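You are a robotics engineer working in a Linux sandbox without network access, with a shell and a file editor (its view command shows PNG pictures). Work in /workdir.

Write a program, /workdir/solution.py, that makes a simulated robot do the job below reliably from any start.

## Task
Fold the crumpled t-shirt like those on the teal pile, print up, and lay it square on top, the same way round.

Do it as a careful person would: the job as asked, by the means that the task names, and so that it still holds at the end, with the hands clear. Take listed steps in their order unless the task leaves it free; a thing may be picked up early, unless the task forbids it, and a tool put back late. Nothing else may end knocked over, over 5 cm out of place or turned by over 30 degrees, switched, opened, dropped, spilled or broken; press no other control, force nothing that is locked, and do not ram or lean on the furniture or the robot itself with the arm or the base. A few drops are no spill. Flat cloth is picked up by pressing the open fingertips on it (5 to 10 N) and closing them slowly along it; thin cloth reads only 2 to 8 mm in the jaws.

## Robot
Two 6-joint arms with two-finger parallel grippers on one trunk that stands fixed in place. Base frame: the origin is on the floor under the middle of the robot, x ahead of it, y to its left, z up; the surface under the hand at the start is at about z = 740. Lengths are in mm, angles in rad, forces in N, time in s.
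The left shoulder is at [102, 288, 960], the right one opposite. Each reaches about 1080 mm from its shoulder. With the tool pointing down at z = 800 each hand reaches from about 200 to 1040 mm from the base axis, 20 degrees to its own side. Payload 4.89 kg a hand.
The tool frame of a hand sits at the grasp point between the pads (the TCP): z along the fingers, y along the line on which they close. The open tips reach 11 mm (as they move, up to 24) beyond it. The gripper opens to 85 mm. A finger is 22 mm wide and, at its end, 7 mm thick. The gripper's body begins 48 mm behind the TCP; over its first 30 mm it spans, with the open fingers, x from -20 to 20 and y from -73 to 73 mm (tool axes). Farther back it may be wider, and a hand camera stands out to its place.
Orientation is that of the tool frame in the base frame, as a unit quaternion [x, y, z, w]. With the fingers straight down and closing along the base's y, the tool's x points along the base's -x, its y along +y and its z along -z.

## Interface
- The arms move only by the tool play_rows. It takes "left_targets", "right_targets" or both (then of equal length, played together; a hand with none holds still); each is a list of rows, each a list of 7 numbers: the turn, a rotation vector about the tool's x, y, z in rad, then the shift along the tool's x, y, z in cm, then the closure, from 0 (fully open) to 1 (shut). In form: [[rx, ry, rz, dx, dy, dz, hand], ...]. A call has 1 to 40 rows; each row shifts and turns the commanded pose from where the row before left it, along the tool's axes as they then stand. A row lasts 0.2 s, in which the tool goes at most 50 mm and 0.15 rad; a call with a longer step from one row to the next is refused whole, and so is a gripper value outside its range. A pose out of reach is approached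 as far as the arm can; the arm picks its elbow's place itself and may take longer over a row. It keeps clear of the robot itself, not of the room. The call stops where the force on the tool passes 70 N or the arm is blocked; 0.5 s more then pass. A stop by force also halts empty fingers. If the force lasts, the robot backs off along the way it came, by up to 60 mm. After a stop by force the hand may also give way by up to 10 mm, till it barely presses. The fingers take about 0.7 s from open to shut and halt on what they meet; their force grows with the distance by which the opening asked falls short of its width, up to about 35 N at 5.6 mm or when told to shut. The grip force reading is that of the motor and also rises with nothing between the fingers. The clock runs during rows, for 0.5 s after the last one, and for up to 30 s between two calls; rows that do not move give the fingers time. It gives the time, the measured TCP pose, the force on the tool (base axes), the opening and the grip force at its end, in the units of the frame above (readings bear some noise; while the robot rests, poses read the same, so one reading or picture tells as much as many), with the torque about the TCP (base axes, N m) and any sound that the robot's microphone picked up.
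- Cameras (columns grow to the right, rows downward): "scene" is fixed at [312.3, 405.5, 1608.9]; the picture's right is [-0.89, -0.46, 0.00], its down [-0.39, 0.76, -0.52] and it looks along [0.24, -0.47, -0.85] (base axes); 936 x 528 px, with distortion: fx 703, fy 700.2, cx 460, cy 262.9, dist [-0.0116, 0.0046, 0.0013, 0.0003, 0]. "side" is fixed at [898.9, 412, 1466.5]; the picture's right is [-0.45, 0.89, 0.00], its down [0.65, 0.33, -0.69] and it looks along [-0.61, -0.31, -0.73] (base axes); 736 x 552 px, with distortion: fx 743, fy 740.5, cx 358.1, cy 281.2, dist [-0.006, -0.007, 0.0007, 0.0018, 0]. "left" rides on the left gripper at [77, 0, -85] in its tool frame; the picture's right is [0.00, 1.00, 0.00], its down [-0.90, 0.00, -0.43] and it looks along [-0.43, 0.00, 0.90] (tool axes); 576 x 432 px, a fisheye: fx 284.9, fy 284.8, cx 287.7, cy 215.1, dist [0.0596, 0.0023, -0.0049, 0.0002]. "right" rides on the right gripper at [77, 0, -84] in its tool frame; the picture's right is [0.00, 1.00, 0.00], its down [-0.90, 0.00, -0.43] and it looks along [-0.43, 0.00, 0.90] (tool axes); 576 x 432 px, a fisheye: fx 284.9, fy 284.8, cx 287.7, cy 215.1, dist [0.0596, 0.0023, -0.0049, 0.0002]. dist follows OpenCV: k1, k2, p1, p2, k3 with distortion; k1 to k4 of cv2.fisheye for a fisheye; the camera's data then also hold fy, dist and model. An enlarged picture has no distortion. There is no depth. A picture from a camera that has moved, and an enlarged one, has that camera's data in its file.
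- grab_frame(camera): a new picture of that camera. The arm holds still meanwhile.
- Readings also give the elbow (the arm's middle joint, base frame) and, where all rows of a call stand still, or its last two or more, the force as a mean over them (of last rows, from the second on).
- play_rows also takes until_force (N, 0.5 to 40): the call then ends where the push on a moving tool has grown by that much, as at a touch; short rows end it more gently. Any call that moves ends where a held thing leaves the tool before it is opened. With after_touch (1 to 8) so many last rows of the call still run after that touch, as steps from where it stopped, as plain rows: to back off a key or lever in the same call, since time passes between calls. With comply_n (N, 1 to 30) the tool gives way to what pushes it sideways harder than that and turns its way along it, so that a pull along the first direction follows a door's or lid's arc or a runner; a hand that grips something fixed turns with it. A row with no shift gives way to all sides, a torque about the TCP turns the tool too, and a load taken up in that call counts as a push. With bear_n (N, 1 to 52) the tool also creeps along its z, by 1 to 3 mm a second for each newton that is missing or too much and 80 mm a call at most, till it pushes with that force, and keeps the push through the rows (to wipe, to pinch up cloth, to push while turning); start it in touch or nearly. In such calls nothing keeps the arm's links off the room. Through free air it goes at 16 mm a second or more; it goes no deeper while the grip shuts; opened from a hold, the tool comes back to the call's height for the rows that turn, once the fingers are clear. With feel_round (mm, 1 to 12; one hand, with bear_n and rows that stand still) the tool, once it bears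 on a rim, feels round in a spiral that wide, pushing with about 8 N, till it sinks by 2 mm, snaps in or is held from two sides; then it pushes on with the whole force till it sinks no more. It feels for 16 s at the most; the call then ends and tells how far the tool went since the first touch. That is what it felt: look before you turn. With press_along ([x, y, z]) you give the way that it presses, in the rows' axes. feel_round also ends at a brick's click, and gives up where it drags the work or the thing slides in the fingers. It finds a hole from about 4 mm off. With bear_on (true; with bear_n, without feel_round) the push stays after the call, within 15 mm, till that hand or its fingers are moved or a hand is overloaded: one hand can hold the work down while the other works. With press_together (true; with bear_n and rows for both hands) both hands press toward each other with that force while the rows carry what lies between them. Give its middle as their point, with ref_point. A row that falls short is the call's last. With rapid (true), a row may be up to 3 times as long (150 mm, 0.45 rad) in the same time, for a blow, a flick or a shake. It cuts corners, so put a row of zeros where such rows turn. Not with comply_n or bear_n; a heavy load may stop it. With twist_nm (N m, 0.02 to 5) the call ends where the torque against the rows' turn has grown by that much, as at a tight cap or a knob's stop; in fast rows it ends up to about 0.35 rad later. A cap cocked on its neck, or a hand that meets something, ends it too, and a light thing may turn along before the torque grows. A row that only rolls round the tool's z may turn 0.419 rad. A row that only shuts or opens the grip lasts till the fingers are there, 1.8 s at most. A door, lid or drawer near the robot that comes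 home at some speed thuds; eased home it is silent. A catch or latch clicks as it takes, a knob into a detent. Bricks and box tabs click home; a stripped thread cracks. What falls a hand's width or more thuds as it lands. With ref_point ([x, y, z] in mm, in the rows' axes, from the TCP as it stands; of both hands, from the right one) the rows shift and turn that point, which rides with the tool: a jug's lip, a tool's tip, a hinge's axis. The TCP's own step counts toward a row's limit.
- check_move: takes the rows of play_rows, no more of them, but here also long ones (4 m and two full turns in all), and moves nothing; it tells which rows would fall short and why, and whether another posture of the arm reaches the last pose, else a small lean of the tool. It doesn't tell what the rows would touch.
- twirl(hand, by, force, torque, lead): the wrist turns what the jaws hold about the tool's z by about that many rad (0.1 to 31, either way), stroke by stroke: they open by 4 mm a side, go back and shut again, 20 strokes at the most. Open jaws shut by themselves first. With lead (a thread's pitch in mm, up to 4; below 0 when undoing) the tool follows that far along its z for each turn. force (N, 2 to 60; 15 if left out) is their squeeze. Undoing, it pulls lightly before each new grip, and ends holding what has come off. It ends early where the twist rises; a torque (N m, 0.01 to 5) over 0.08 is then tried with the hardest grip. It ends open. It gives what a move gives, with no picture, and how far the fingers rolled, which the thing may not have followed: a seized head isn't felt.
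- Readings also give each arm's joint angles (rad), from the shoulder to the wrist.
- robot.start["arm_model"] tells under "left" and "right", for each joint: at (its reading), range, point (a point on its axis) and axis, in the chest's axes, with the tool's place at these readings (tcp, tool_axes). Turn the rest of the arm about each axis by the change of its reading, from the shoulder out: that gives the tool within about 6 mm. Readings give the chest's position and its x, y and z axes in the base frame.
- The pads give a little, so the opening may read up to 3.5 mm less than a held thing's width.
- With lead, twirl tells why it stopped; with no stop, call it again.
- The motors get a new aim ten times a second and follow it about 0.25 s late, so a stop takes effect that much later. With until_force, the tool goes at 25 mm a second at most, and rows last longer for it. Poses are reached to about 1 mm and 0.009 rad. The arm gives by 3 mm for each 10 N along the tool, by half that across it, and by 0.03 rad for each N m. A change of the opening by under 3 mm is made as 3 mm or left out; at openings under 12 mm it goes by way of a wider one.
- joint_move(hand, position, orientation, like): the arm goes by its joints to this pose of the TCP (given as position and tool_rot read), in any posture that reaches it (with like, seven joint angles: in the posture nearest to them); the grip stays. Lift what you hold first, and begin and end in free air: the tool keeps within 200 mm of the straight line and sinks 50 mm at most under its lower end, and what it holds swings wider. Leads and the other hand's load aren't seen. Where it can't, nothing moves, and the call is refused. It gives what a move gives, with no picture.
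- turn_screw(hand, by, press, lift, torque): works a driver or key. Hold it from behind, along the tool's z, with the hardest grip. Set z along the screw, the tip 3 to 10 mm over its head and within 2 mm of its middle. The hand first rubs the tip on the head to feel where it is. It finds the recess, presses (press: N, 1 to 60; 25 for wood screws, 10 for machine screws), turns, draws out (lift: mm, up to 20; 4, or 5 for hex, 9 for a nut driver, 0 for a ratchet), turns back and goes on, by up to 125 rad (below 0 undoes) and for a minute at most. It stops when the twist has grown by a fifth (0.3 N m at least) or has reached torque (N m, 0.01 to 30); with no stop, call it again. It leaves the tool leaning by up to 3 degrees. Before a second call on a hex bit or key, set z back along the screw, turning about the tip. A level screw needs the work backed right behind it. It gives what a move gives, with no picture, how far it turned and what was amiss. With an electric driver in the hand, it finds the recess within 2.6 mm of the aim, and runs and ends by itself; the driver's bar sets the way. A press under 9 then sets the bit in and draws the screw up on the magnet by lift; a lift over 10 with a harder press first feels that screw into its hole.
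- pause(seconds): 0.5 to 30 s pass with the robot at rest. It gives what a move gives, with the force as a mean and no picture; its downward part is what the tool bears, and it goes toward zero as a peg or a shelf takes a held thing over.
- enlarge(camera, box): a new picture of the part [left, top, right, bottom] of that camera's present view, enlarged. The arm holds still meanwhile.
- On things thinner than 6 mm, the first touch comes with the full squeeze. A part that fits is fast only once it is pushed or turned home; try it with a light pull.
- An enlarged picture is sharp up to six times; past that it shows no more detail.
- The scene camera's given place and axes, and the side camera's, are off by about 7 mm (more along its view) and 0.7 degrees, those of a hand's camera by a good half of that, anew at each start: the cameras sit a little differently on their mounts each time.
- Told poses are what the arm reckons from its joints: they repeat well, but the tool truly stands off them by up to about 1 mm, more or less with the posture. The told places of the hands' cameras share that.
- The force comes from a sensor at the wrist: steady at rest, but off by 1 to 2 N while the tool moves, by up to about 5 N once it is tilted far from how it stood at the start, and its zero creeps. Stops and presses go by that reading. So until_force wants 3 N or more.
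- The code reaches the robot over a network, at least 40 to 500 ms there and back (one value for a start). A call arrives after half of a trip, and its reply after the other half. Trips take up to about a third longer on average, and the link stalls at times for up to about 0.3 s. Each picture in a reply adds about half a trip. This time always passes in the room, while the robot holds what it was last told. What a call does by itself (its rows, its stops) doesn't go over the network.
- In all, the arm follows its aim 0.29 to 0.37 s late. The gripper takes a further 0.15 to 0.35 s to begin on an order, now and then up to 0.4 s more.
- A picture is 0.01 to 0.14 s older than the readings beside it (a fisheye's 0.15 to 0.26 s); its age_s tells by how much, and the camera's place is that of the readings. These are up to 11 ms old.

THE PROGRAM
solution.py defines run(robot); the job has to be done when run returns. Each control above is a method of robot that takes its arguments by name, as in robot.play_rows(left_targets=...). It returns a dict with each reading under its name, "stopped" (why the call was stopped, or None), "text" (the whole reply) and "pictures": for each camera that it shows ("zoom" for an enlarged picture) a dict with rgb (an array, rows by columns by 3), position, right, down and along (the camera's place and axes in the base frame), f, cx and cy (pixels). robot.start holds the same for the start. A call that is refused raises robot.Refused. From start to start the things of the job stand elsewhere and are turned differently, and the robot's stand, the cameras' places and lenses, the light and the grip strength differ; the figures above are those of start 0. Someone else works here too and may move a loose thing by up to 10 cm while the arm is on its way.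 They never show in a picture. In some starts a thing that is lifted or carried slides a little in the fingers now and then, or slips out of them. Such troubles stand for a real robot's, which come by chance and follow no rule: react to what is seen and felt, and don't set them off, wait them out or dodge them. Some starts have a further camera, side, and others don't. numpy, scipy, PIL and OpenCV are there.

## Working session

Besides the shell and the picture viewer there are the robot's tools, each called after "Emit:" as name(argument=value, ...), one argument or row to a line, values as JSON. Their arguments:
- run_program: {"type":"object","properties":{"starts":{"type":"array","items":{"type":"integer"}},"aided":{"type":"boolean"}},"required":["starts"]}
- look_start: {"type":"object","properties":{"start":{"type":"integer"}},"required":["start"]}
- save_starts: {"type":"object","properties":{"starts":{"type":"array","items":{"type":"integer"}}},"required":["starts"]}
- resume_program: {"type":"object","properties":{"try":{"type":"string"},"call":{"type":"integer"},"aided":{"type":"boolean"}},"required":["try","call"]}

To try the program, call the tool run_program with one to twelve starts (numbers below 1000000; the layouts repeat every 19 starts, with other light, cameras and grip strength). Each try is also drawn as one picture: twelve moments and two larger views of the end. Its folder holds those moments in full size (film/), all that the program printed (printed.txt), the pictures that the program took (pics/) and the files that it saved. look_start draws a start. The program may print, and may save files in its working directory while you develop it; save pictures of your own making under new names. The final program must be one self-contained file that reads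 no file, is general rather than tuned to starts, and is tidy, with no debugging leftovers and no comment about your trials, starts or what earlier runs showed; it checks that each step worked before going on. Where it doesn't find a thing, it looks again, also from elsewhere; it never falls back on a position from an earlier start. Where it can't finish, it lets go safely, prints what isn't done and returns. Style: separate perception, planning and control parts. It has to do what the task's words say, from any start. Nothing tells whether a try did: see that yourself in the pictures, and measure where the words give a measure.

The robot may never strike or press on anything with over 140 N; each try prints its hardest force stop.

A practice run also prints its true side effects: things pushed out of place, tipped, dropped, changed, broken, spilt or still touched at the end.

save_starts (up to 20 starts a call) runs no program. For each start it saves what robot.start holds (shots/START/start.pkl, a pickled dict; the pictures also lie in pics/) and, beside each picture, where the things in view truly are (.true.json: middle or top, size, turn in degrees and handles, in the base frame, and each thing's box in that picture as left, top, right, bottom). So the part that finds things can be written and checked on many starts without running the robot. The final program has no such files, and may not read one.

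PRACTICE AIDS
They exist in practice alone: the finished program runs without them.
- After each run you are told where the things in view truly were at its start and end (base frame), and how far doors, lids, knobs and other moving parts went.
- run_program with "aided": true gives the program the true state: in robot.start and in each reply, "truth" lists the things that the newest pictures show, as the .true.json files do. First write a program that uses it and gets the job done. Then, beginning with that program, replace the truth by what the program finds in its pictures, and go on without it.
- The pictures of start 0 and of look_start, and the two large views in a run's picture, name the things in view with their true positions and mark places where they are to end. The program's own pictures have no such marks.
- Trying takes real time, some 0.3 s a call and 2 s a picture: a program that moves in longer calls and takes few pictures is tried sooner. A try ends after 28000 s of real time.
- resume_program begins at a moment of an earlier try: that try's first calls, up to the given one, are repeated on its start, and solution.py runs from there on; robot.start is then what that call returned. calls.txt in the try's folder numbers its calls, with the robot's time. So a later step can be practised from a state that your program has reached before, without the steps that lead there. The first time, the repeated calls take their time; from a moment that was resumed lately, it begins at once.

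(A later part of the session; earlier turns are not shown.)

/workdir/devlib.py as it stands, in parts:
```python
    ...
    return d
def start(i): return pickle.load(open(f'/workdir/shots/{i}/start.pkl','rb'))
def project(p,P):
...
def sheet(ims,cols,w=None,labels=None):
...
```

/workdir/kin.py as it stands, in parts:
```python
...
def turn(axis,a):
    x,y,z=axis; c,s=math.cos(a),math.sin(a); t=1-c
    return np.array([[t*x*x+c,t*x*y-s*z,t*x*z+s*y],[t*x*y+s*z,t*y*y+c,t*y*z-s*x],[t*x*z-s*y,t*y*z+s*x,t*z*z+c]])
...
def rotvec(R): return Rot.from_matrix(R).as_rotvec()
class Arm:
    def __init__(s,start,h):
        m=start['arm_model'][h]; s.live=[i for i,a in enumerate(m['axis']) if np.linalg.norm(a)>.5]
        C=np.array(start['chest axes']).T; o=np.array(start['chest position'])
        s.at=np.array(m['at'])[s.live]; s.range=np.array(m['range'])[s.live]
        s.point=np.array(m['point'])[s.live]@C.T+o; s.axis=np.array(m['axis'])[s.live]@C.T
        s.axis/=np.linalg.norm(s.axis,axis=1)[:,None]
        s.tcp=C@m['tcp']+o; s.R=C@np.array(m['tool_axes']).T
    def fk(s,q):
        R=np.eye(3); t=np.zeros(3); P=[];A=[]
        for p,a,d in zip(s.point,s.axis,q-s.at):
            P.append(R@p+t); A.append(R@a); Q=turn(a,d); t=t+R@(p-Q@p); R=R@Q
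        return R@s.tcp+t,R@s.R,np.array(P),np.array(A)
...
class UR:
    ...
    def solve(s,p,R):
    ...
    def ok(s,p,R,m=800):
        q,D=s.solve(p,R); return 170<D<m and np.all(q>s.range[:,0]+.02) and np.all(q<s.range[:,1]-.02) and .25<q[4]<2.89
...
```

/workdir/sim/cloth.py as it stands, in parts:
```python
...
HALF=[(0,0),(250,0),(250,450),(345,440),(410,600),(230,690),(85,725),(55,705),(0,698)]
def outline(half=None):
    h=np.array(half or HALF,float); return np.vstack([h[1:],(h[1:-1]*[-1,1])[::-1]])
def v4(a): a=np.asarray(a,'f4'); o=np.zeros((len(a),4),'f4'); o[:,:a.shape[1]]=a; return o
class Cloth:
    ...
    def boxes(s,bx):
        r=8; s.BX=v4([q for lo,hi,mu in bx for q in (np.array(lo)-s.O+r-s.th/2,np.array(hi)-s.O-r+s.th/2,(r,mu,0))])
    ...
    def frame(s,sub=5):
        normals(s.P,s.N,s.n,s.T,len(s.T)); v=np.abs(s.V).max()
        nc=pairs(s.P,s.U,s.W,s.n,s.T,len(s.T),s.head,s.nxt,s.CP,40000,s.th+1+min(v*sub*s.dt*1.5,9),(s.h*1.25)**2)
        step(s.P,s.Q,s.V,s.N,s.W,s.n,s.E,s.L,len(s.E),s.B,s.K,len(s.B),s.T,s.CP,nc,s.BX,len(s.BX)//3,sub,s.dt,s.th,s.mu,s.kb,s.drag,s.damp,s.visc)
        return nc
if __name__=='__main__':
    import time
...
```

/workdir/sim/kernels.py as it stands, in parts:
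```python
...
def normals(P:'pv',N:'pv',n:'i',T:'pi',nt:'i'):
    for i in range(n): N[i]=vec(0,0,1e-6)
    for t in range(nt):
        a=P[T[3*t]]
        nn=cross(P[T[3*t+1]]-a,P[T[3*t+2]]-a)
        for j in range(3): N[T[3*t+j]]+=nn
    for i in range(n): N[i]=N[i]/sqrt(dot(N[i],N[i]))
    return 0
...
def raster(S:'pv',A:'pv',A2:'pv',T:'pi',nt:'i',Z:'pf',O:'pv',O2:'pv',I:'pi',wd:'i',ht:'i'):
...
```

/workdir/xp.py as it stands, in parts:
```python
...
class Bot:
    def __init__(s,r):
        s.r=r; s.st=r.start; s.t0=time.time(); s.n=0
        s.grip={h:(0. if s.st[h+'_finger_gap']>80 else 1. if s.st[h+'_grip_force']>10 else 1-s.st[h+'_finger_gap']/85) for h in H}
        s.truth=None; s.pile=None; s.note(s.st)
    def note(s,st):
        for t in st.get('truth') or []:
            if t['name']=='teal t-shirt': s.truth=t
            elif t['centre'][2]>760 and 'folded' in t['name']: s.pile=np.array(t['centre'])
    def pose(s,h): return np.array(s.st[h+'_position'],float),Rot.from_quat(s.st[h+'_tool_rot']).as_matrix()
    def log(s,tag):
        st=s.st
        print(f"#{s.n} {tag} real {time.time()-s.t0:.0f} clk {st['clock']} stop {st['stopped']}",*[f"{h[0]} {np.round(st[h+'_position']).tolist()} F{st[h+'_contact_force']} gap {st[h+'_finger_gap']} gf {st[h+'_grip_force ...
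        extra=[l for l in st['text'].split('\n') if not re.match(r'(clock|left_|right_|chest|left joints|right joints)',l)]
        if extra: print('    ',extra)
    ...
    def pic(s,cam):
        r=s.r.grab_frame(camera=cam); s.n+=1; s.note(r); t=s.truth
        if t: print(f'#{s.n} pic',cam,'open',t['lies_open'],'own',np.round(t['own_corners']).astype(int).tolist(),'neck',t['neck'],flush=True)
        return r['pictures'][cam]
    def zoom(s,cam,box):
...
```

```bash
cd /workdir/sim; cat > mock.py <<'EOF'
"""Offline stand-in for the robot: rough cloth, kinematics and pictures."""
import sys, os, math, pickle, json, numpy as np, cv2
sys.path[:0]=['/workdir','/workdir/sim']
from cloth import *
from kin import *
from devlib import project, start as real_start
H=('left','right'); TZ=740.
PILES={0:(502,-374),1:(652,-624),2:(502,-324),3:(452,-324),4:(652,-524),5:(452,-374),6:(652,-424),7:(752,-524),8:(702,-474),9:(452,-524),10:(652,-524),11:(602,-574),12:(452,-624),13:(552,-574),14:(552,-924),15:(452,-574),16:(702,-674),17:(502,-324),18:(502,-574)}
def tipz(gap): return 11+13*(1-(min(gap,85)/85)**2.4)
def slerp(R0,R1,t):
    w=rotvec(R0.T@R1); a=np.linalg.norm(w); return R0 if a<1e-9 else R0@turn(w/a,a*t)
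def box_mesh(lo,hi,h=9):
    V=[];T=[]
    for ax in range(3):
        a,b=(ax+1)%3,(ax+2)%3; na,nb=[int((hi[k]-lo[k])/h)+2 for k in (a,b)]
        for c in (lo[ax],hi[ax]):
            g=np.zeros((na,nb,3)); g[...,ax]=c; g[...,a]=np.linspace(lo[a],hi[a],na)[:,None]; g[...,b]=np.linspace(lo[b],hi[b],nb)
            T.append(quads(na,nb)+sum(len(v) for v in V)); V.append(g.reshape(-1,3))
    return np.vstack(V),np.vstack(T)
def quads(na,nb):
    i=np.arange(na*nb).reshape(na,nb); a,b,c,d=i[:-1,:-1].ravel(),i[1:,:-1].ravel(),i[1:,1:].ravel(),i[:-1,1:].ravel()
    return np.vstack([np.c_[a,b,c],np.c_[a,c,d]])
def tube(a,b,r):
    d=b-a; L=np.linalg.norm(d); d=d/L; u=np.cross(d,[.3,.5,.81]); u/=np.linalg.norm(u); v=np.cross(d,u)
    t=np.r_[-r*.7,np.linspace(-r*.5,L+r*.5,int(L/40)+2),L+r*.7]; rr=np.r_[0,np.full(len(t)-2,r),0]; an=np.linspace(0,2*np.pi,11)
    g=a+t[:,None,None]*d+rr[:,None,None]*(np.cos(an)[:,None]*u+np.sin(an)[:,None]*v); return g.reshape(-1,3),quads(len(t),11)
def seg_dist(a,b,c,d):
    t=np.linspace(0,1,9)[:,None]; P=a+(b-a)*t; e=d-c; u=np.clip((P-c)@e/(e@e),0,1)[:,None]; return np.linalg.norm(P-c-u*e,axis=1).min()
TEAL=np.array([42,98,108.])
def front_tex(x,y):
    """x across (viewer's right), y below the top"""
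    c=np.tile(TEAL,(len(x),1)); sq=(y>152)&(y<222)
    for x0,col in ((-70,(205,175,30)),(0,(205,208,205)),(70,(200,95,35))): c[sq&(abs(x-x0)<32)&~((abs(x-x0)<5)&(abs(y-187)<18))]=col
    c[(y>240)&(y<275)&(abs(x)<102)&(np.sin(x*.35+y*.2)>-.2)]=(190,200,200)
    r=np.hypot(x/95,y/100); c[(abs(r-1)<.03)|(abs(r-.8)<.02)]*=.8
    return c
class Refused(Exception): pass
class Robot:
    Refused=Refused
    def __init__(s,no,seed=0,out=None,state=None,crumple='tip',slip=0.):
        s.rng=np.random.default_rng(no*1000+seed); st=real_start(no%19); s.real=st; s.out=out; s.slip=slip
        s.pile=np.array(PILES[no%19],float); s.e=s.pile[0]-255; s.yr=s.pile[1]-268; s.yl=s.yr+1456
        s.arm={h:UR(st,h) for h in H}; s.cmd={h:(np.array(st[h+'_position']),Rot.from_quat(st[h+'_tool_rot']).as_matrix()) for h in H}
        s.at=dict(s.cmd); s.gap={h:85. for h in H}; s.want={h:85. for h in H}; s.held={h:None for h in H}; s.t=0; s.calls=0; s.calm=0; s.events=[]; s.film=[]; s.active=0
        s.mount={h:(s.rng.normal(0,2,3),Rot.from_rotvec(s.rng.normal(0,.004,3)).as_matrix()) for h in H}
        s.tint=s.rng.uniform(.6,1.05)*s.rng.uniform(.94,1.06,3)
        c=s.c=Cloth(); px,py=s.pile; s.top=779
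        c.boxes([((s.e,s.yr-50,700),(s.e+850,s.yl,TZ),c.mut),((px-186,py-143,700),(px+186,py+143,s.top),.6),((s.e+800,-3e3,0),(3e3,3e3,3e3),.2),((-3e3,-3e3,0),(3e3,s.yr,3e3),.2),((-200,-560,700),(150,560,797),.3),((-3e3,-3e3,-50),(3e3,3e3,0),.5)])
        if state is not None: c.P[:,:3]=state-c.O
        else:
            t=[t for f in ('left','right') for t in json.load(open(f'/workdir/shots/{no%19}/pics/000_{f}.true.json'))['things']][0]
            f=f'/workdir/sim/heaps/{seed%24}.npy'
            X=np.load(f)@turn(Z,s.rng.uniform(0,6.28)).T; X[:,:2]+=np.array(t['centre'][:2])-X[:,:2].mean(0); X[:,0]+=max(0,s.e+20-X[:,0].min()); c.P[:,:3]=X-c.O
        s.calm=100; s.start=s.reading(); s.start['arm_model']=st['arm_model']; s.start['pictures']={h:s.picture(h) for h in H}
    def links(s,h,pose=None):
        p,R=pose or s.at[h]; q=s.arm[h].solve(p,R)[0]; P=s.arm[h].num.fk(q)[2]; W=p-242*R[:,2]; lat=P[1]-P[0]
        return [(P[0],P[1],62),(P[1],P[2]+lat*.95,55),(P[2]+lat*.95,P[2],60),(P[2],P[3],45),(P[3],P[4],45),(P[4],W,45),(W,p-75*R[:,2],42),(p+R@[40,0,-110],p+R@[85,0,-100],14)]
    def tick(s,goal,T):
        c=s.c; n=max(1,round(T/.02)); frm=dict(s.cmd)
        for k in range(1,n+1):
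            touch=False
            for h in H:
                p,R=s.at[h]
                if h in goal:
                    gp=frm[h][0]+(goal[h][0]-frm[h][0])*k/n; gR=slerp(frm[h][1],goal[h][1],k/n)
                else: gp,gR=s.cmd[h]
                p=p+(gp-p)*.18; R=slerp(R,gR,.18); s.at[h]=(p,R)
                g0=s.gap[h]; hd=s.held[h]; lo=0 if hd is None else hd['gap']
                s.gap[h]=g=float(np.clip(max(s.want[h],lo),g0-2.4,g0+2.4))
                if hd is not None and (s.want[h]>hd['g0'] or g>g0 and g>lo+6): s.drop(h); hd=None
                if hd is None and g<g0-.01 and p[2]<1900:
                    l=(c.X-p)@R; m=(abs(l[:,0])<14+c.h*.2)&(abs(l[:,1])<g0/2+3+c.h*.2)&(l[:,2]<tipz(g0)+4+11*abs(R[2,0]))&(l[:,2]>-22)&(c.W>0)
                    if m.sum()>=2 and g0>14:
                        i=np.nonzero(m)[0]; hd=s.held[h]=dict(i=i,l=l[i],g0=g0,gap=min(3+.45*len(i),12)); c.W[i]=0; c.U[i,3]=1
                if hd is not None:
                    if s.slip and p[2]>850 and s.rng.random()<s.slip*.02: s.drop(h); s.events.append(f'slip {h} {s.t:.0f}'); s.lost=h; continue
                    l=hd['l'].copy(); f=min(1,g/hd['g0']); half=hd['g0']/2+4
                    l[:,2]-=.75*math.sqrt(1-f*f)*np.maximum(half-abs(l[:,1]),0); l[:,1]*=f
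                    c.V[hd['i'],:3]=(p+l@R.T-c.X[hd['i']])/.02; touch=True
            if touch: s.calm=0
            if s.calm<25:
                for _ in range(4): c.frame()
                s.active+=.02; s.quiet=getattr(s,'quiet',0)+1 if not touch else 0
                s.calm=s.calm+1 if np.percentile(np.abs(c.V).max(1),98)<25 or s.quiet>120 and c.X[:,2].max()<950 else 0
            s.t+=.02
        for h in goal: s.cmd[h]=goal[h]
    def drop(s,h): i=s.held[h]['i']; s.c.W[i]=1; s.c.U[i,3]=0; s.held[h]=None; s.calm=0
    def floor(s,p):
        z=s.top if abs(p[0]-s.pile[0])<190 and abs(p[1]-s.pile[1])<147 else TZ if p[0]>s.e-5 else 0
        X=s.c.X; m=(np.hypot(*(X[:,:2]-p[:2]).T)<30)&(X[:,2]<z+60)&(s.c.W>0)
        return z+min(m.sum()*.35,25)
    def low(s,h,p,R): return p[2]-tipz(s.gap[h])*abs(R[2,2])-11*abs(R[2,0])-(s.gap[h]/2+7)*abs(R[2,1])
    def reading(s,stopped=None,extra='',force=None):
        r=dict(stopped=stopped,text=extra,pictures={},clock=round(s.t,1))
        for h in H:
            p,R=s.at[h]; r[h+'_position']=p.round(1).tolist(); r[h+'_tool_rot']=Rot.from_matrix(R).as_quat().round(3).tolist()
            f=s.rng.normal(0,.3,3)+[0,0,(force or {}).get(h,0)]
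            o=H[1-H.index(h)]
            if s.held[h] and s.held[o]:
                d=s.at[o][0]-p; L=np.linalg.norm(s.c.uv[s.held[h]['i']][:,None]-s.c.uv[s.held[o]['i']],axis=2).min()+25; f+=d/np.linalg.norm(d)*max(0,np.linalg.norm(d)-L)*.15
            r[h+'_contact_force']=f.round(1).tolist(); r[h+'_mean force']=f.round(2).tolist(); r[h+'_finger_gap']=round(s.gap[h],1); r[h+'_grip_force']=30. if s.want[h]<1 else 0.
            q=s.arm[h].solve(p,R)[0]; r[h+'_joint angles']=np.insert(q,2,0).tolist()
        r['chest position']=[0,0,960]; r['chest axes']=np.eye(3).tolist(); r['truth']=s.truth(); return r
    def truth(s):
        c=s.c; X=c.X; f=lambda *u:X[np.argmin(np.linalg.norm(c.uv-u,axis=1))].round().tolist(); hx=HALF[1][0]; sx,sy=max(HALF)
        im=np.zeros((700,800),'u1')
        for t in np.round((X[:,:2]+[0,1200])/3).astype('i4')[c.T]: cv2.fillConvexPoly(im,t,1)
        return [dict(name='teal t-shirt',centre=X.mean(0).round().tolist(),corners=[X[np.argmin(X[:,2])].tolist()],own_corners=[f(-hx,0),f(hx,0),f(sx,sy),f(-sx,sy)],neck=f(*HALF[-1]),lies_open=round(im.sum()*9/cv2.contourArea(outline().astype('f4')),2)),dict(name='folded teal t-shirt',centre=[*s.pile,769])]
    def play_rows(s,left_targets=None,right_targets=None,rapid=False,bear_n=None,until_force=None):
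        rows={h:r for h,r in zip(H,(left_targets,right_targets)) if r is not None}; s.calls+=1; s.lost=None
        n=len(next(iter(rows.values()))); lim=3 if rapid else 1; json.dumps(rows)
        if not 1<=n<=40 or any(len(r)!=n for r in rows.values()): raise Refused('row count')
        for r in rows.values():
            r=np.array(r)
            if np.linalg.norm(r[:,3:6],axis=1).max()>5*lim or np.linalg.norm(r[:,:3],axis=1).max()>.15*lim or r[:,6].min()<0 or r[:,6].max()>1: raise Refused('step too long')
        stopped=None; extra=''; force={}; s.tick({},.1)
        for k in range(n):
            goal={}; T=.2
            for h,r in rows.items():
                p,R=s.cmd[h]; r=np.array(r[k]); p1=p+R@r[3:6]*10; R1=R@Rot.from_rotvec(r[:3]).as_matrix()
                q0=s.arm[h].solve(p,R)[0]; q1=s.arm[h].solve(p1,R1)[0]
                if not s.arm[h].ok(p1,R1,816) or abs(q1-q0).max()>1.5: extra=f'{h} hand out of reach, approached as far as the arm can: row {k+1} {q1.round(2)}'; break
                T=max(T,abs(q1-q0).max()/1.3); still=abs(r[:6]).max()<1e-3
                s.want[h]=85*(1-r[6])
                if still: T=max(T,abs(s.gap[h]-max(s.want[h],5))/120+.25*(abs(s.gap[h]-s.want[h])>13))
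                if until_force: T=max(T,np.linalg.norm(p1-p)/25)
                deep=s.floor(p1)-s.low(h,p1,R1)
                if bear_n:
                    if s.held[h] is None and deep>-60: p1=p1+R1[:,2]*-deep/abs(R1[2,2]); T=max(T,-deep/16)
                    force[h]=bear_n
                elif deep>0 and s.held[h] is None:
                    force[h]=deep*3.3
                    if until_force and deep>1: p1=p1+[0,0,deep-1]; stopped='touch'; force[h]=until_force
                    elif s.low(h,p1,R1)<TZ-15: p1=p1+[0,0,deep]; stopped='the force on the tool passed its limit'; s.events.append(f'FORCE {h} {s.t:.0f}')
                goal[h]=(p1,R1)
            if extra: s.events.append(extra); break
            L={h:s.links(h,goal.get(h,s.cmd[h])) for h in H}
            if min(seg_dist(a,b,c,d)-r-q for a,b,r in L['left'][1:] for c,d,q in L['right'][1:])<15: stopped='the arm was blocked (arm near the other arm)'; s.events.append(f'ARMS {s.t:.0f}'); break
            for h in goal:
                for j,(a,b,r) in enumerate(L[h]):
                    for x in (a,b):
                        if x[0]+r>s.e+800 or x[1]-r<s.yr or (x[2]-r<TZ and x[0]>s.e) or (j>2 and x[0]-r<150 and x[2]-r<800): stopped='the arm was blocked'; s.events.append(f'WALL {h} link {j} {x.round()} {s.t:.0f}')
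            if stopped and stopped!='touch': break
            s.tick(goal,T)
            if s.lost: stopped='the held thing left the tool'
            if stopped: break
        s.tick({},.5); s.snap(); return s.reading(stopped,extra,force)
    def snap(s): s.film.append((s.calls,s.t,s.c.X.astype('f4'),{h:s.at[h][0] for h in H}))
    def pause(s,seconds): s.calls+=1; s.tick({},seconds); return s.reading()
    def camera(s,h,true=False):
        p,R=s.at[h]; d={k:v for k,v in s.real['pictures'][h].items() if k!='rgb'}; dp,dR=s.mount[h] if true else (np.zeros(3),np.eye(3))
        d.update(position=p+R@([77,0,-85]+dp),right=R@dR@[0,1,0],down=R@dR@[-.903,0,-.43],along=R@dR@[-.43,0,.903]); return d
    def picture(s,h,box=None):
        cam=s.camera(h,True); told=s.camera(h); w,ht=576,432
        def rays(u,v):
            x,y=(u-cam['cx'])/cam['f'],(v-cam['cy'])/cam['fy']; r=np.hypot(x,y)+1e-9; th=r.copy(); k=cam['dist']
            for _ in range(4): th=r/(1+k[0]*th**2+k[1]*th**4+k[2]*th**6)
            return np.stack([x/r*np.sin(th),y/r*np.sin(th),np.cos(th)],-1)
        if box is None:
            if not hasattr(s,'_rays'): s._rays=rays(*np.meshgrid(np.arange(w)*1.,np.arange(ht)*1.))
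            D=s._rays
        else:
            D=rays(np.array([box[0],box[2],box[0],box[2]])*1.,np.array([box[1],box[1],box[3],box[3]])*1.); D=D[:,:2]/D[:,2:]; lo,hi=D.min(0),D.max(0); f=576/(hi-lo).max(); m=(lo+hi)/2; ht=576
            for d in (cam,told): d.update(f=f,cx=288-m[0]*f,cy=288-m[1]*f); [d.pop(k) for k in ('fy','dist','model')]
            u,v=np.meshgrid(np.arange(w),np.arange(ht)); D=np.stack([(u-cam['cx'])/f,(v-cam['cy'])/f,u*0+1.],-1); D/=np.linalg.norm(D,axis=2)[...,None]
        told['rgb']=s.render(cam,D,h); return told
    def render(s,cam,D,own=None):
        ht,w=D.shape[:2]; D=(D.reshape(-1,3)@np.array([cam['right'],cam['down'],cam['along']])).astype('f4'); o=cam['position'].astype('f4'); Zb=np.full(w*ht,1e4,'f4'); col=np.full((w*ht,3),90,'f4')
        def plane(ax,val,inside,colour):
            t=(val-o[ax])/(D[:,ax]+1e-9); i=np.nonzero((t>0)&(t<Zb))[0]; P=o+D[i]*t[i,None]; m=inside(P[:,0],P[:,1],P[:,2]); i=i[m]; Zb[i]=t[i]; col[i]=colour(P[m]) if callable(colour) else colour
        px,py=s.pile; yes=lambda x,y,z:x<1e9
        plane(2,TZ,lambda x,y,z:(x>s.e)&(y<s.yl),(222,222,218)); plane(0,s.e+800,yes,lambda P:np.where(abs(P[:,2:]-TZ-3)<6,120,175)); plane(1,s.yr,yes,lambda P:np.where(abs(P[:,2:]-TZ-3)<6,120,160))
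        plane(2,TZ-10,lambda x,y,z:(x>s.e+240)&(y>s.yl+15)&(y<s.yl+900),(165,195,155)); plane(2,797,lambda x,y,z:(x<150)&(x>-200)&(abs(y)<560),30)
        for z,(dx,dy) in ((745,(17,5)),(752,(17,5)),(759,(17,5)),(765,(0,0)),(772,(0,0)),(779,(0,0))):
            plane(2,z,lambda x,y,z:(abs(y-py-dy)<143)&(x-px-dx>-186)&(x-px-dx<np.interp(abs(y-py-dy),[0,50,82,100,143],[168,172,186,172,160])),(lambda P:front_tex(py-P[:,1],px+186-P[:,0])) if z==779 else TEAL*.7)
        O=np.zeros((w*ht,4),'f4'); O2=O.copy(); I=np.full(w*ht,-1,'i4')
        def draw(V,T,A,A2):
            u,v=project(cam,V); I[:]=-1; raster(v4(np.c_[u,v,np.linalg.norm(V-o,axis=1)]),v4(A),v4(A2),np.ascontiguousarray(T,'i4'),len(T),Zb,O,O2,I,w,ht); return np.nonzero(I>=0)[0]
        c=s.c; normals(c.P,c.N,c.n,c.T,len(c.T)); i=draw(c.X,c.T,c.uv,c.N[:,:3]); fr=I[i]%2==0
        col[i]=TEAL; col[i[fr]]=front_tex(O[i[fr],0],outline()[:,1].max()-O[i[fr],1]); col[i]*=(.62+.38*abs(O2[i,2:3]))
        for h in H:
            p,R=s.at[h]; g=s.gap[h]/2; tz=tipz(2*g); V=[];T=[];C=[]
            parts=[(box_mesh(*b),28) for b in (((-11,g,tz-38),(11,g+7,tz)),((-11,-g-7,tz-38),(11,-g,tz)),((-18,g,-60),(18,g+28,tz-38)),((-18,-g-28,-60),(18,-g,tz-38)),((-30,-37,-100),(30,37,-50)))]
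            parts=[((m[0]@R.T+p,m[1]),k) for m,k in parts]+[(tube(*l),k) for l,k in zip(s.links(h)[:6 if h==own else 8],(70,170,(120,175,215),170,(120,175,215),70,35,30))]
            for (v,t),k in parts: T.append(t+sum(len(x) for x in V)); V.append(v); C.append(np.ones((len(v),3))*k)
            i=draw(np.vstack(V),np.vstack(T),np.vstack(C),np.vstack(C)); col[i]=O[i,:3]
        Z2=Zb.reshape(ht,w); ao=np.clip((Z2-cv2.GaussianBlur(np.minimum(Z2,2000),(0,0),3))/25,0,.3)*(Z2<2000)
        im=cv2.GaussianBlur(col.reshape(ht,w,3)*(1-ao[...,None]),(0,0),.7)*s.tint+s.rng.normal(0,2,(ht,w,1))
        return np.clip(im,0,255).astype('u1')
    def shot(s,name,pic):
        s.calls+=1; s.tick({},.1); r=s.reading(); r['pictures'][name]=pic
        if s.out:
            cv2.imwrite(f'{s.out}/pics/{s.calls:03d}_{name}.png',pic['rgb'][:,:,::-1]); json.dump({k:(v.tolist() if hasattr(v,'tolist') else v) for k,v in pic.items() if k!='rgb'},open(f'{s.out}/pics/{s.calls:03d}_{name}.json','w'))
        return r
    def grab_frame(s,camera): return s.shot(camera,s.picture(camera if camera in H else 'left'))
    def enlarge(s,camera,box):
        if not(0<=box[0]<box[2]<=576 and 0<=box[1]<box[3]<=432): raise Refused('box')
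        return s.shot('zoom',s.picture(camera,box))
    def plan_view(s,X,hands=None,text='',k=4.,side=False):
        c=s.c; w,ht=int(1560/k),int(1100/k); im=np.full((ht,w,3),90,'f4')
        px=lambda P:np.c_[(s.yl+50-P[:,1])/k,((s.e+830-P[:,0]) if not side else (1800-P[:,2]))/k]
        r=lambda a,b,col:cv2.rectangle(im,*[tuple(int(x) for x in q) for q in px(np.array([a,b],float))],col,-1)
        r((s.e,s.yr,700),(s.e+800,s.yl,740),(225,225,225)); r((*(s.pile-[186,143]),740),(*(s.pile+[186,143]),779),(140,170,175))
        Zb=np.full(w*ht,1e4,'f4'); O=np.zeros((w*ht,4),'f4'); O2=O.copy(); I=np.full(w*ht,-1,'i4'); N=c.N.copy(); normals(v4(X),N,c.n,c.T,len(c.T))
        raster(v4(np.c_[px(X),X[:,0] if side else -X[:,2]]),v4(np.c_[c.uv,X[:,2]]),N,c.T,len(c.T),Zb,O,O2,I,w,ht); i=np.nonzero(I>=0)[0]; fr=I[i]%2==0; f=im.reshape(-1,3)
        f[i]=(70,90,150); f[i[fr]]=front_tex(O[i[fr],0],outline()[:,1].max()-O[i[fr],1])*1.2; f[i[abs(O[i,0])>HALF[1][0]]]+=(40,30,0); f[i[O[i,1]<22]]=(150,60,90); f[i]*=.5+.5*abs(O2[i,0 if side else 2][:,None])
        Z2=Zb.reshape(ht,w); im[(Z2-cv2.erode(Z2,np.ones((3,3)))>3.5)&(Z2<5e3)]*=.6
        im=np.ascontiguousarray(np.clip(im,0,255).astype('u1')[:,:,::-1])
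        for h,p in (hands or {}).items(): cv2.circle(im,tuple(int(x) for x in px(p[None])[0]),3,(0,0,255) if h=='left' else (0,160,0),-1 if p[2]<800 else 1)
        cv2.putText(im,text,(3,ht-5),0,.42,(0,255,255),1); return im
def make_heaps():
    os.makedirs('/workdir/sim/heaps',exist_ok=True)
    for k in range(24):
        rng=np.random.default_rng(k); c=Cloth(); c.boxes([((-2e3,-2e3,600),(3e3,2e3,TZ),.5)]); c.P[:,:3]=np.c_[c.uv-[0,360],c.uv[:,0]*0]@Rot.random(random_state=k).as_matrix().T+[0,0,1400]
        i=rng.integers(c.n); c.W[i]=0; c.damp=4
        for f in range(400): c.frame()
        for f in range(2000):
            c.V[i,:3]=[150*math.cos(f*.02),150*math.sin(f*.02),-450]; c.frame()
            if c.P[i,2]<110: break
        c.W[i]=1
        for f in range(300): c.frame()
        X=c.X; X[:,:2]-=X[:,:2].mean(0); np.save(f'/workdir/sim/heaps/{k}.npy',X); print(k,np.ptp(X,axis=0).round(),end=' ')
if __name__=='__main__': make_heaps()
EOF
cat > /workdir/loc.py <<'EOF'
"""python3 loc.py program.py tag start[:seed]... : run a program on the offline mock"""
import sys, os, time, runpy, traceback, pickle, shutil, numpy as np, cv2
os.environ['OMP_NUM_THREADS']='1'; cv2.setNumThreads(1)
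sys.path[:0]=['/workdir','/workdir/sim']
import mock
from devlib import sheet
def one(a):
    prog,tag,spec=a; no,seed=(list(map(int,spec.split(':')))+[int(spec.split(':')[0])])[:2]
    d=f'/workdir/loc/{tag}_start{no}_{seed}'; shutil.rmtree(d,ignore_errors=True); os.makedirs(d+'/pics'); os.chdir(d); t=time.time()
    r=mock.Robot(no,seed,out=d if os.environ.get('PICS') else None,slip=float(os.environ.get('SLIP',0))); out=sys.stdout; sys.stdout=open('printed.txt','w',buffering=1); err=''
    try: runpy.run_path(prog)['run'](r)
    except Exception: traceback.print_exc(file=sys.stdout); err='CRASH '+' | '.join(traceback.format_exc().strip().split('\n')[-4:])[-300:]
    sys.stdout=out; r.tick({},1); r.snap(); F=[]; last=None
    for f in r.film:
        if last is None or np.abs(f[2]-last).max()>60 or f is r.film[-1]: F.append(f); last=f[2]
    cv2.imwrite('film.png',sheet([r.plan_view(X,hs,f'{n} {tt:.0f}s',6,side=X[:,2].max()>1150) for n,tt,X,hs in F],6)); cv2.imwrite('end.png',r.plan_view(r.c.X,None,f'{no}:{seed}',4))
    pickle.dump(r.film,open('film.pkl','wb')); v=''
    if hasattr(mock,'verdict'): v=mock.verdict(r)
    print(f'{no}:{seed} real {time.time()-t:.0f} sim {r.t:.0f} active {r.active:.0f} open {r.truth()[0]["lies_open"]}',v,r.events[:3],err,flush=True); return d
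if __name__=='__main__':
    from multiprocessing import Pool
    jobs=[(os.path.abspath(sys.argv[1]),sys.argv[2],s) for s in sys.argv[3:]]
    with Pool(2,maxtasksperchild=1) as p: ds=p.map(one,jobs,1)
    cv2.imwrite(f'/workdir/v/{sys.argv[2]}.png',sheet([cv2.imread(d+'/end.png') for d in ds],4))
EOF
export OMP_NUM_THREADS=1 OPENBLAS_NUM_THREADS=1; time python3 mock.py; cd /workdir; python3 - <<'EOF'
import sys; sys.path[:0]=['/workdir/sim']
import mock,time,cv2
from devlib import *
r=mock.Robot(8,1); t=time.time(); p=r.picture('right'); print(time.time()-t)
cv2.imwrite('v/a.png',sheet([p['rgb'][:,:,::-1],r.picture('left',(60,150,220,310))['rgb'][:432,:,::-1],r.plan_view(r.c.X)],3,480))
EOF
```

```text
0 [313. 249.  68.] 1 [296. 283.  65.] 2 [265. 273.  77.] 3 [309. 266.  70.] 4 [248. 305.  94.] 5 [264. 315.  71.] 6 [321. 322.  76.] 7 [330. 308.  77.] 8 [288. 304.  75.] 9 [282. 324.  81.] 10 [293. 371.  63.] 11 [320. 266.  67.] 12 [293. 265.  74.] 13 [295. 307.  77.] 14 [307. 266.  70.] 15 [284. 281.  65.] 16 [302. 291.  70.] 17 [323. 352.  65.] 18 [236. 280.  76.] 19 [265. 325.  78.] 20 [308. 284.  60.] 21 [288. 305.  83.] 22 [288. 310.  55.] 23 [303. 283.  68.] 0.08143305778503418
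real	0m46.210s
user	0m46.045s
sys	0m0.068s
```

View /workdir/v/a.png

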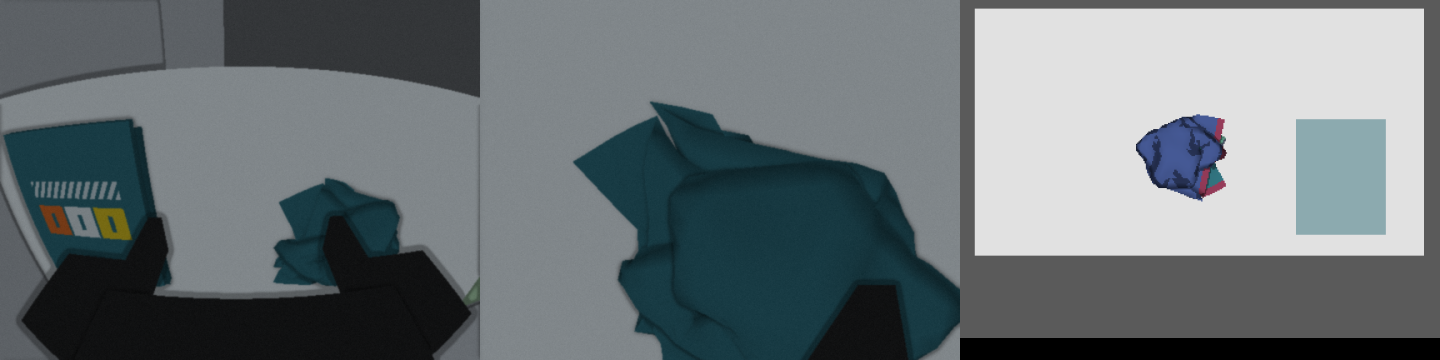

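```bash
cd /workdir; ls; wc -l *.py sim/*.py; cat kin.py
```

```text
__pycache__
devlib.py
kin.py
loc.py
pics
runs
shots
sim
solution.py
start0
v
xp.py
   45 devlib.py
   52 kin.py
   24 loc.py
   45 solution.py
  151 xp.py
   48 sim/cloth.py
  126 sim/jit.py
  169 sim/kernels.py
  223 sim/mock.py
  883 total
import numpy as np, math
from scipy.spatial.transform import Rotation as Rot
def turn(axis,a):
    x,y,z=axis; c,s=math.cos(a),math.sin(a); t=1-c
    return np.array([[t*x*x+c,t*x*y-s*z,t*x*z+s*y],[t*x*y+s*z,t*y*y+c,t*y*z-s*x],[t*x*z-s*y,t*y*z+s*x,t*z*z+c]])
X,Y,Z=np.eye(3)
DOWN=np.diag([-1.,1,-1])
def tool(yaw=0,tilt=0,roll=0): return turn(Z,yaw)@turn(Y,-tilt)@DOWN@turn(Z,roll)
def rotvec(R): return Rot.from_matrix(R).as_rotvec()
class Arm:
    def __init__(s,start,h):
        m=start['arm_model'][h]; s.live=[i for i,a in enumerate(m['axis']) if np.linalg.norm(a)>.5]
        C=np.array(start['chest axes']).T; o=np.array(start['chest position'])
        s.at=np.array(m['at'])[s.live]; s.range=np.array(m['range'])[s.live]
        s.point=np.array(m['point'])[s.live]@C.T+o; s.axis=np.array(m['axis'])[s.live]@C.T
        s.axis/=np.linalg.norm(s.axis,axis=1)[:,None]
        s.tcp=C@m['tcp']+o; s.R=C@np.array(m['tool_axes']).T
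    def fk(s,q):
        R=np.eye(3); t=np.zeros(3); P=[];A=[]
        for p,a,d in zip(s.point,s.axis,q-s.at):
            P.append(R@p+t); A.append(R@a); Q=turn(a,d); t=t+R@(p-Q@p); R=R@Q
        return R@s.tcp+t,R@s.R,np.array(P),np.array(A)
    def ik(s,p,R,q,n=60):
        q=q.copy()
        for i in range(n):
            p1,R1,P,A=s.fk(q); e=np.r_[(p-p1)/300,rotvec(R@R1.T)]
            if np.abs(e).max()<2e-3: return q,True
            J=np.vstack([np.cross(A,p1-P).T/300,A.T])
            d=J.T@np.linalg.solve(J@J.T+1e-3*np.eye(6),e); d*=min(1,.3/np.abs(d).max())
            q=np.clip(q+d,s.range[:,0],s.range[:,1])
        return q,False

class UR:
    def __init__(s,start,h):
        a=Arm(start,h); s.s=1 if h=='left' else -1; s.base=a.point[0]; s.range=a.range; s.num=a
    def solve(s,p,R):
        sg=s.s; z=R[:,2]; W=p-242*z-s.base; d=max(math.hypot(W[0],W[1]),135)
        psi=math.atan2(W[1],W[0])+sg*math.asin(134/d); er=np.array([math.cos(psi),math.sin(psi),0]); el=np.array([-er[1],er[0],0])
        a=np.cross(z,el); a/=max(np.linalg.norm(a),1e-6); w=W-100*a; r,hz=w@er,w[2]; D=math.hypot(r,hz)
        c=(D*D-425**2-392**2)/(2*425*392); q3=math.acos(min(1,max(-1,c)))
        q1=math.atan2(r,hz)-math.atan2(392*math.sin(q3),425+392*math.cos(q3))
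        q4=q1+q3-math.atan2(-a[2],a@er); q5=math.acos(max(-1,min(1,-sg*z@el)))
        q6=-sg*math.atan2(np.cross(-a,R[:,0])@z,-a@R[:,0])
        return np.array([-sg*psi,q1,q3,q4,q5,q6]),D
    def ok(s,p,R,m=800):
        q,D=s.solve(p,R); return 170<D<m and np.all(q>s.range[:,0]+.02) and np.all(q<s.range[:,1]-.02) and .25<q[4]<2.89
    def lean(s,p,R,m=785):
        d=p-s.base; ax=np.array([d[1],-d[0],0])/math.hypot(*d[:2])
        for t in np.arange(0,1.7,.02):
            Q=turn(ax,t)@R
            if s.solve(p,Q)[1]<m: return Q
        return Q
```

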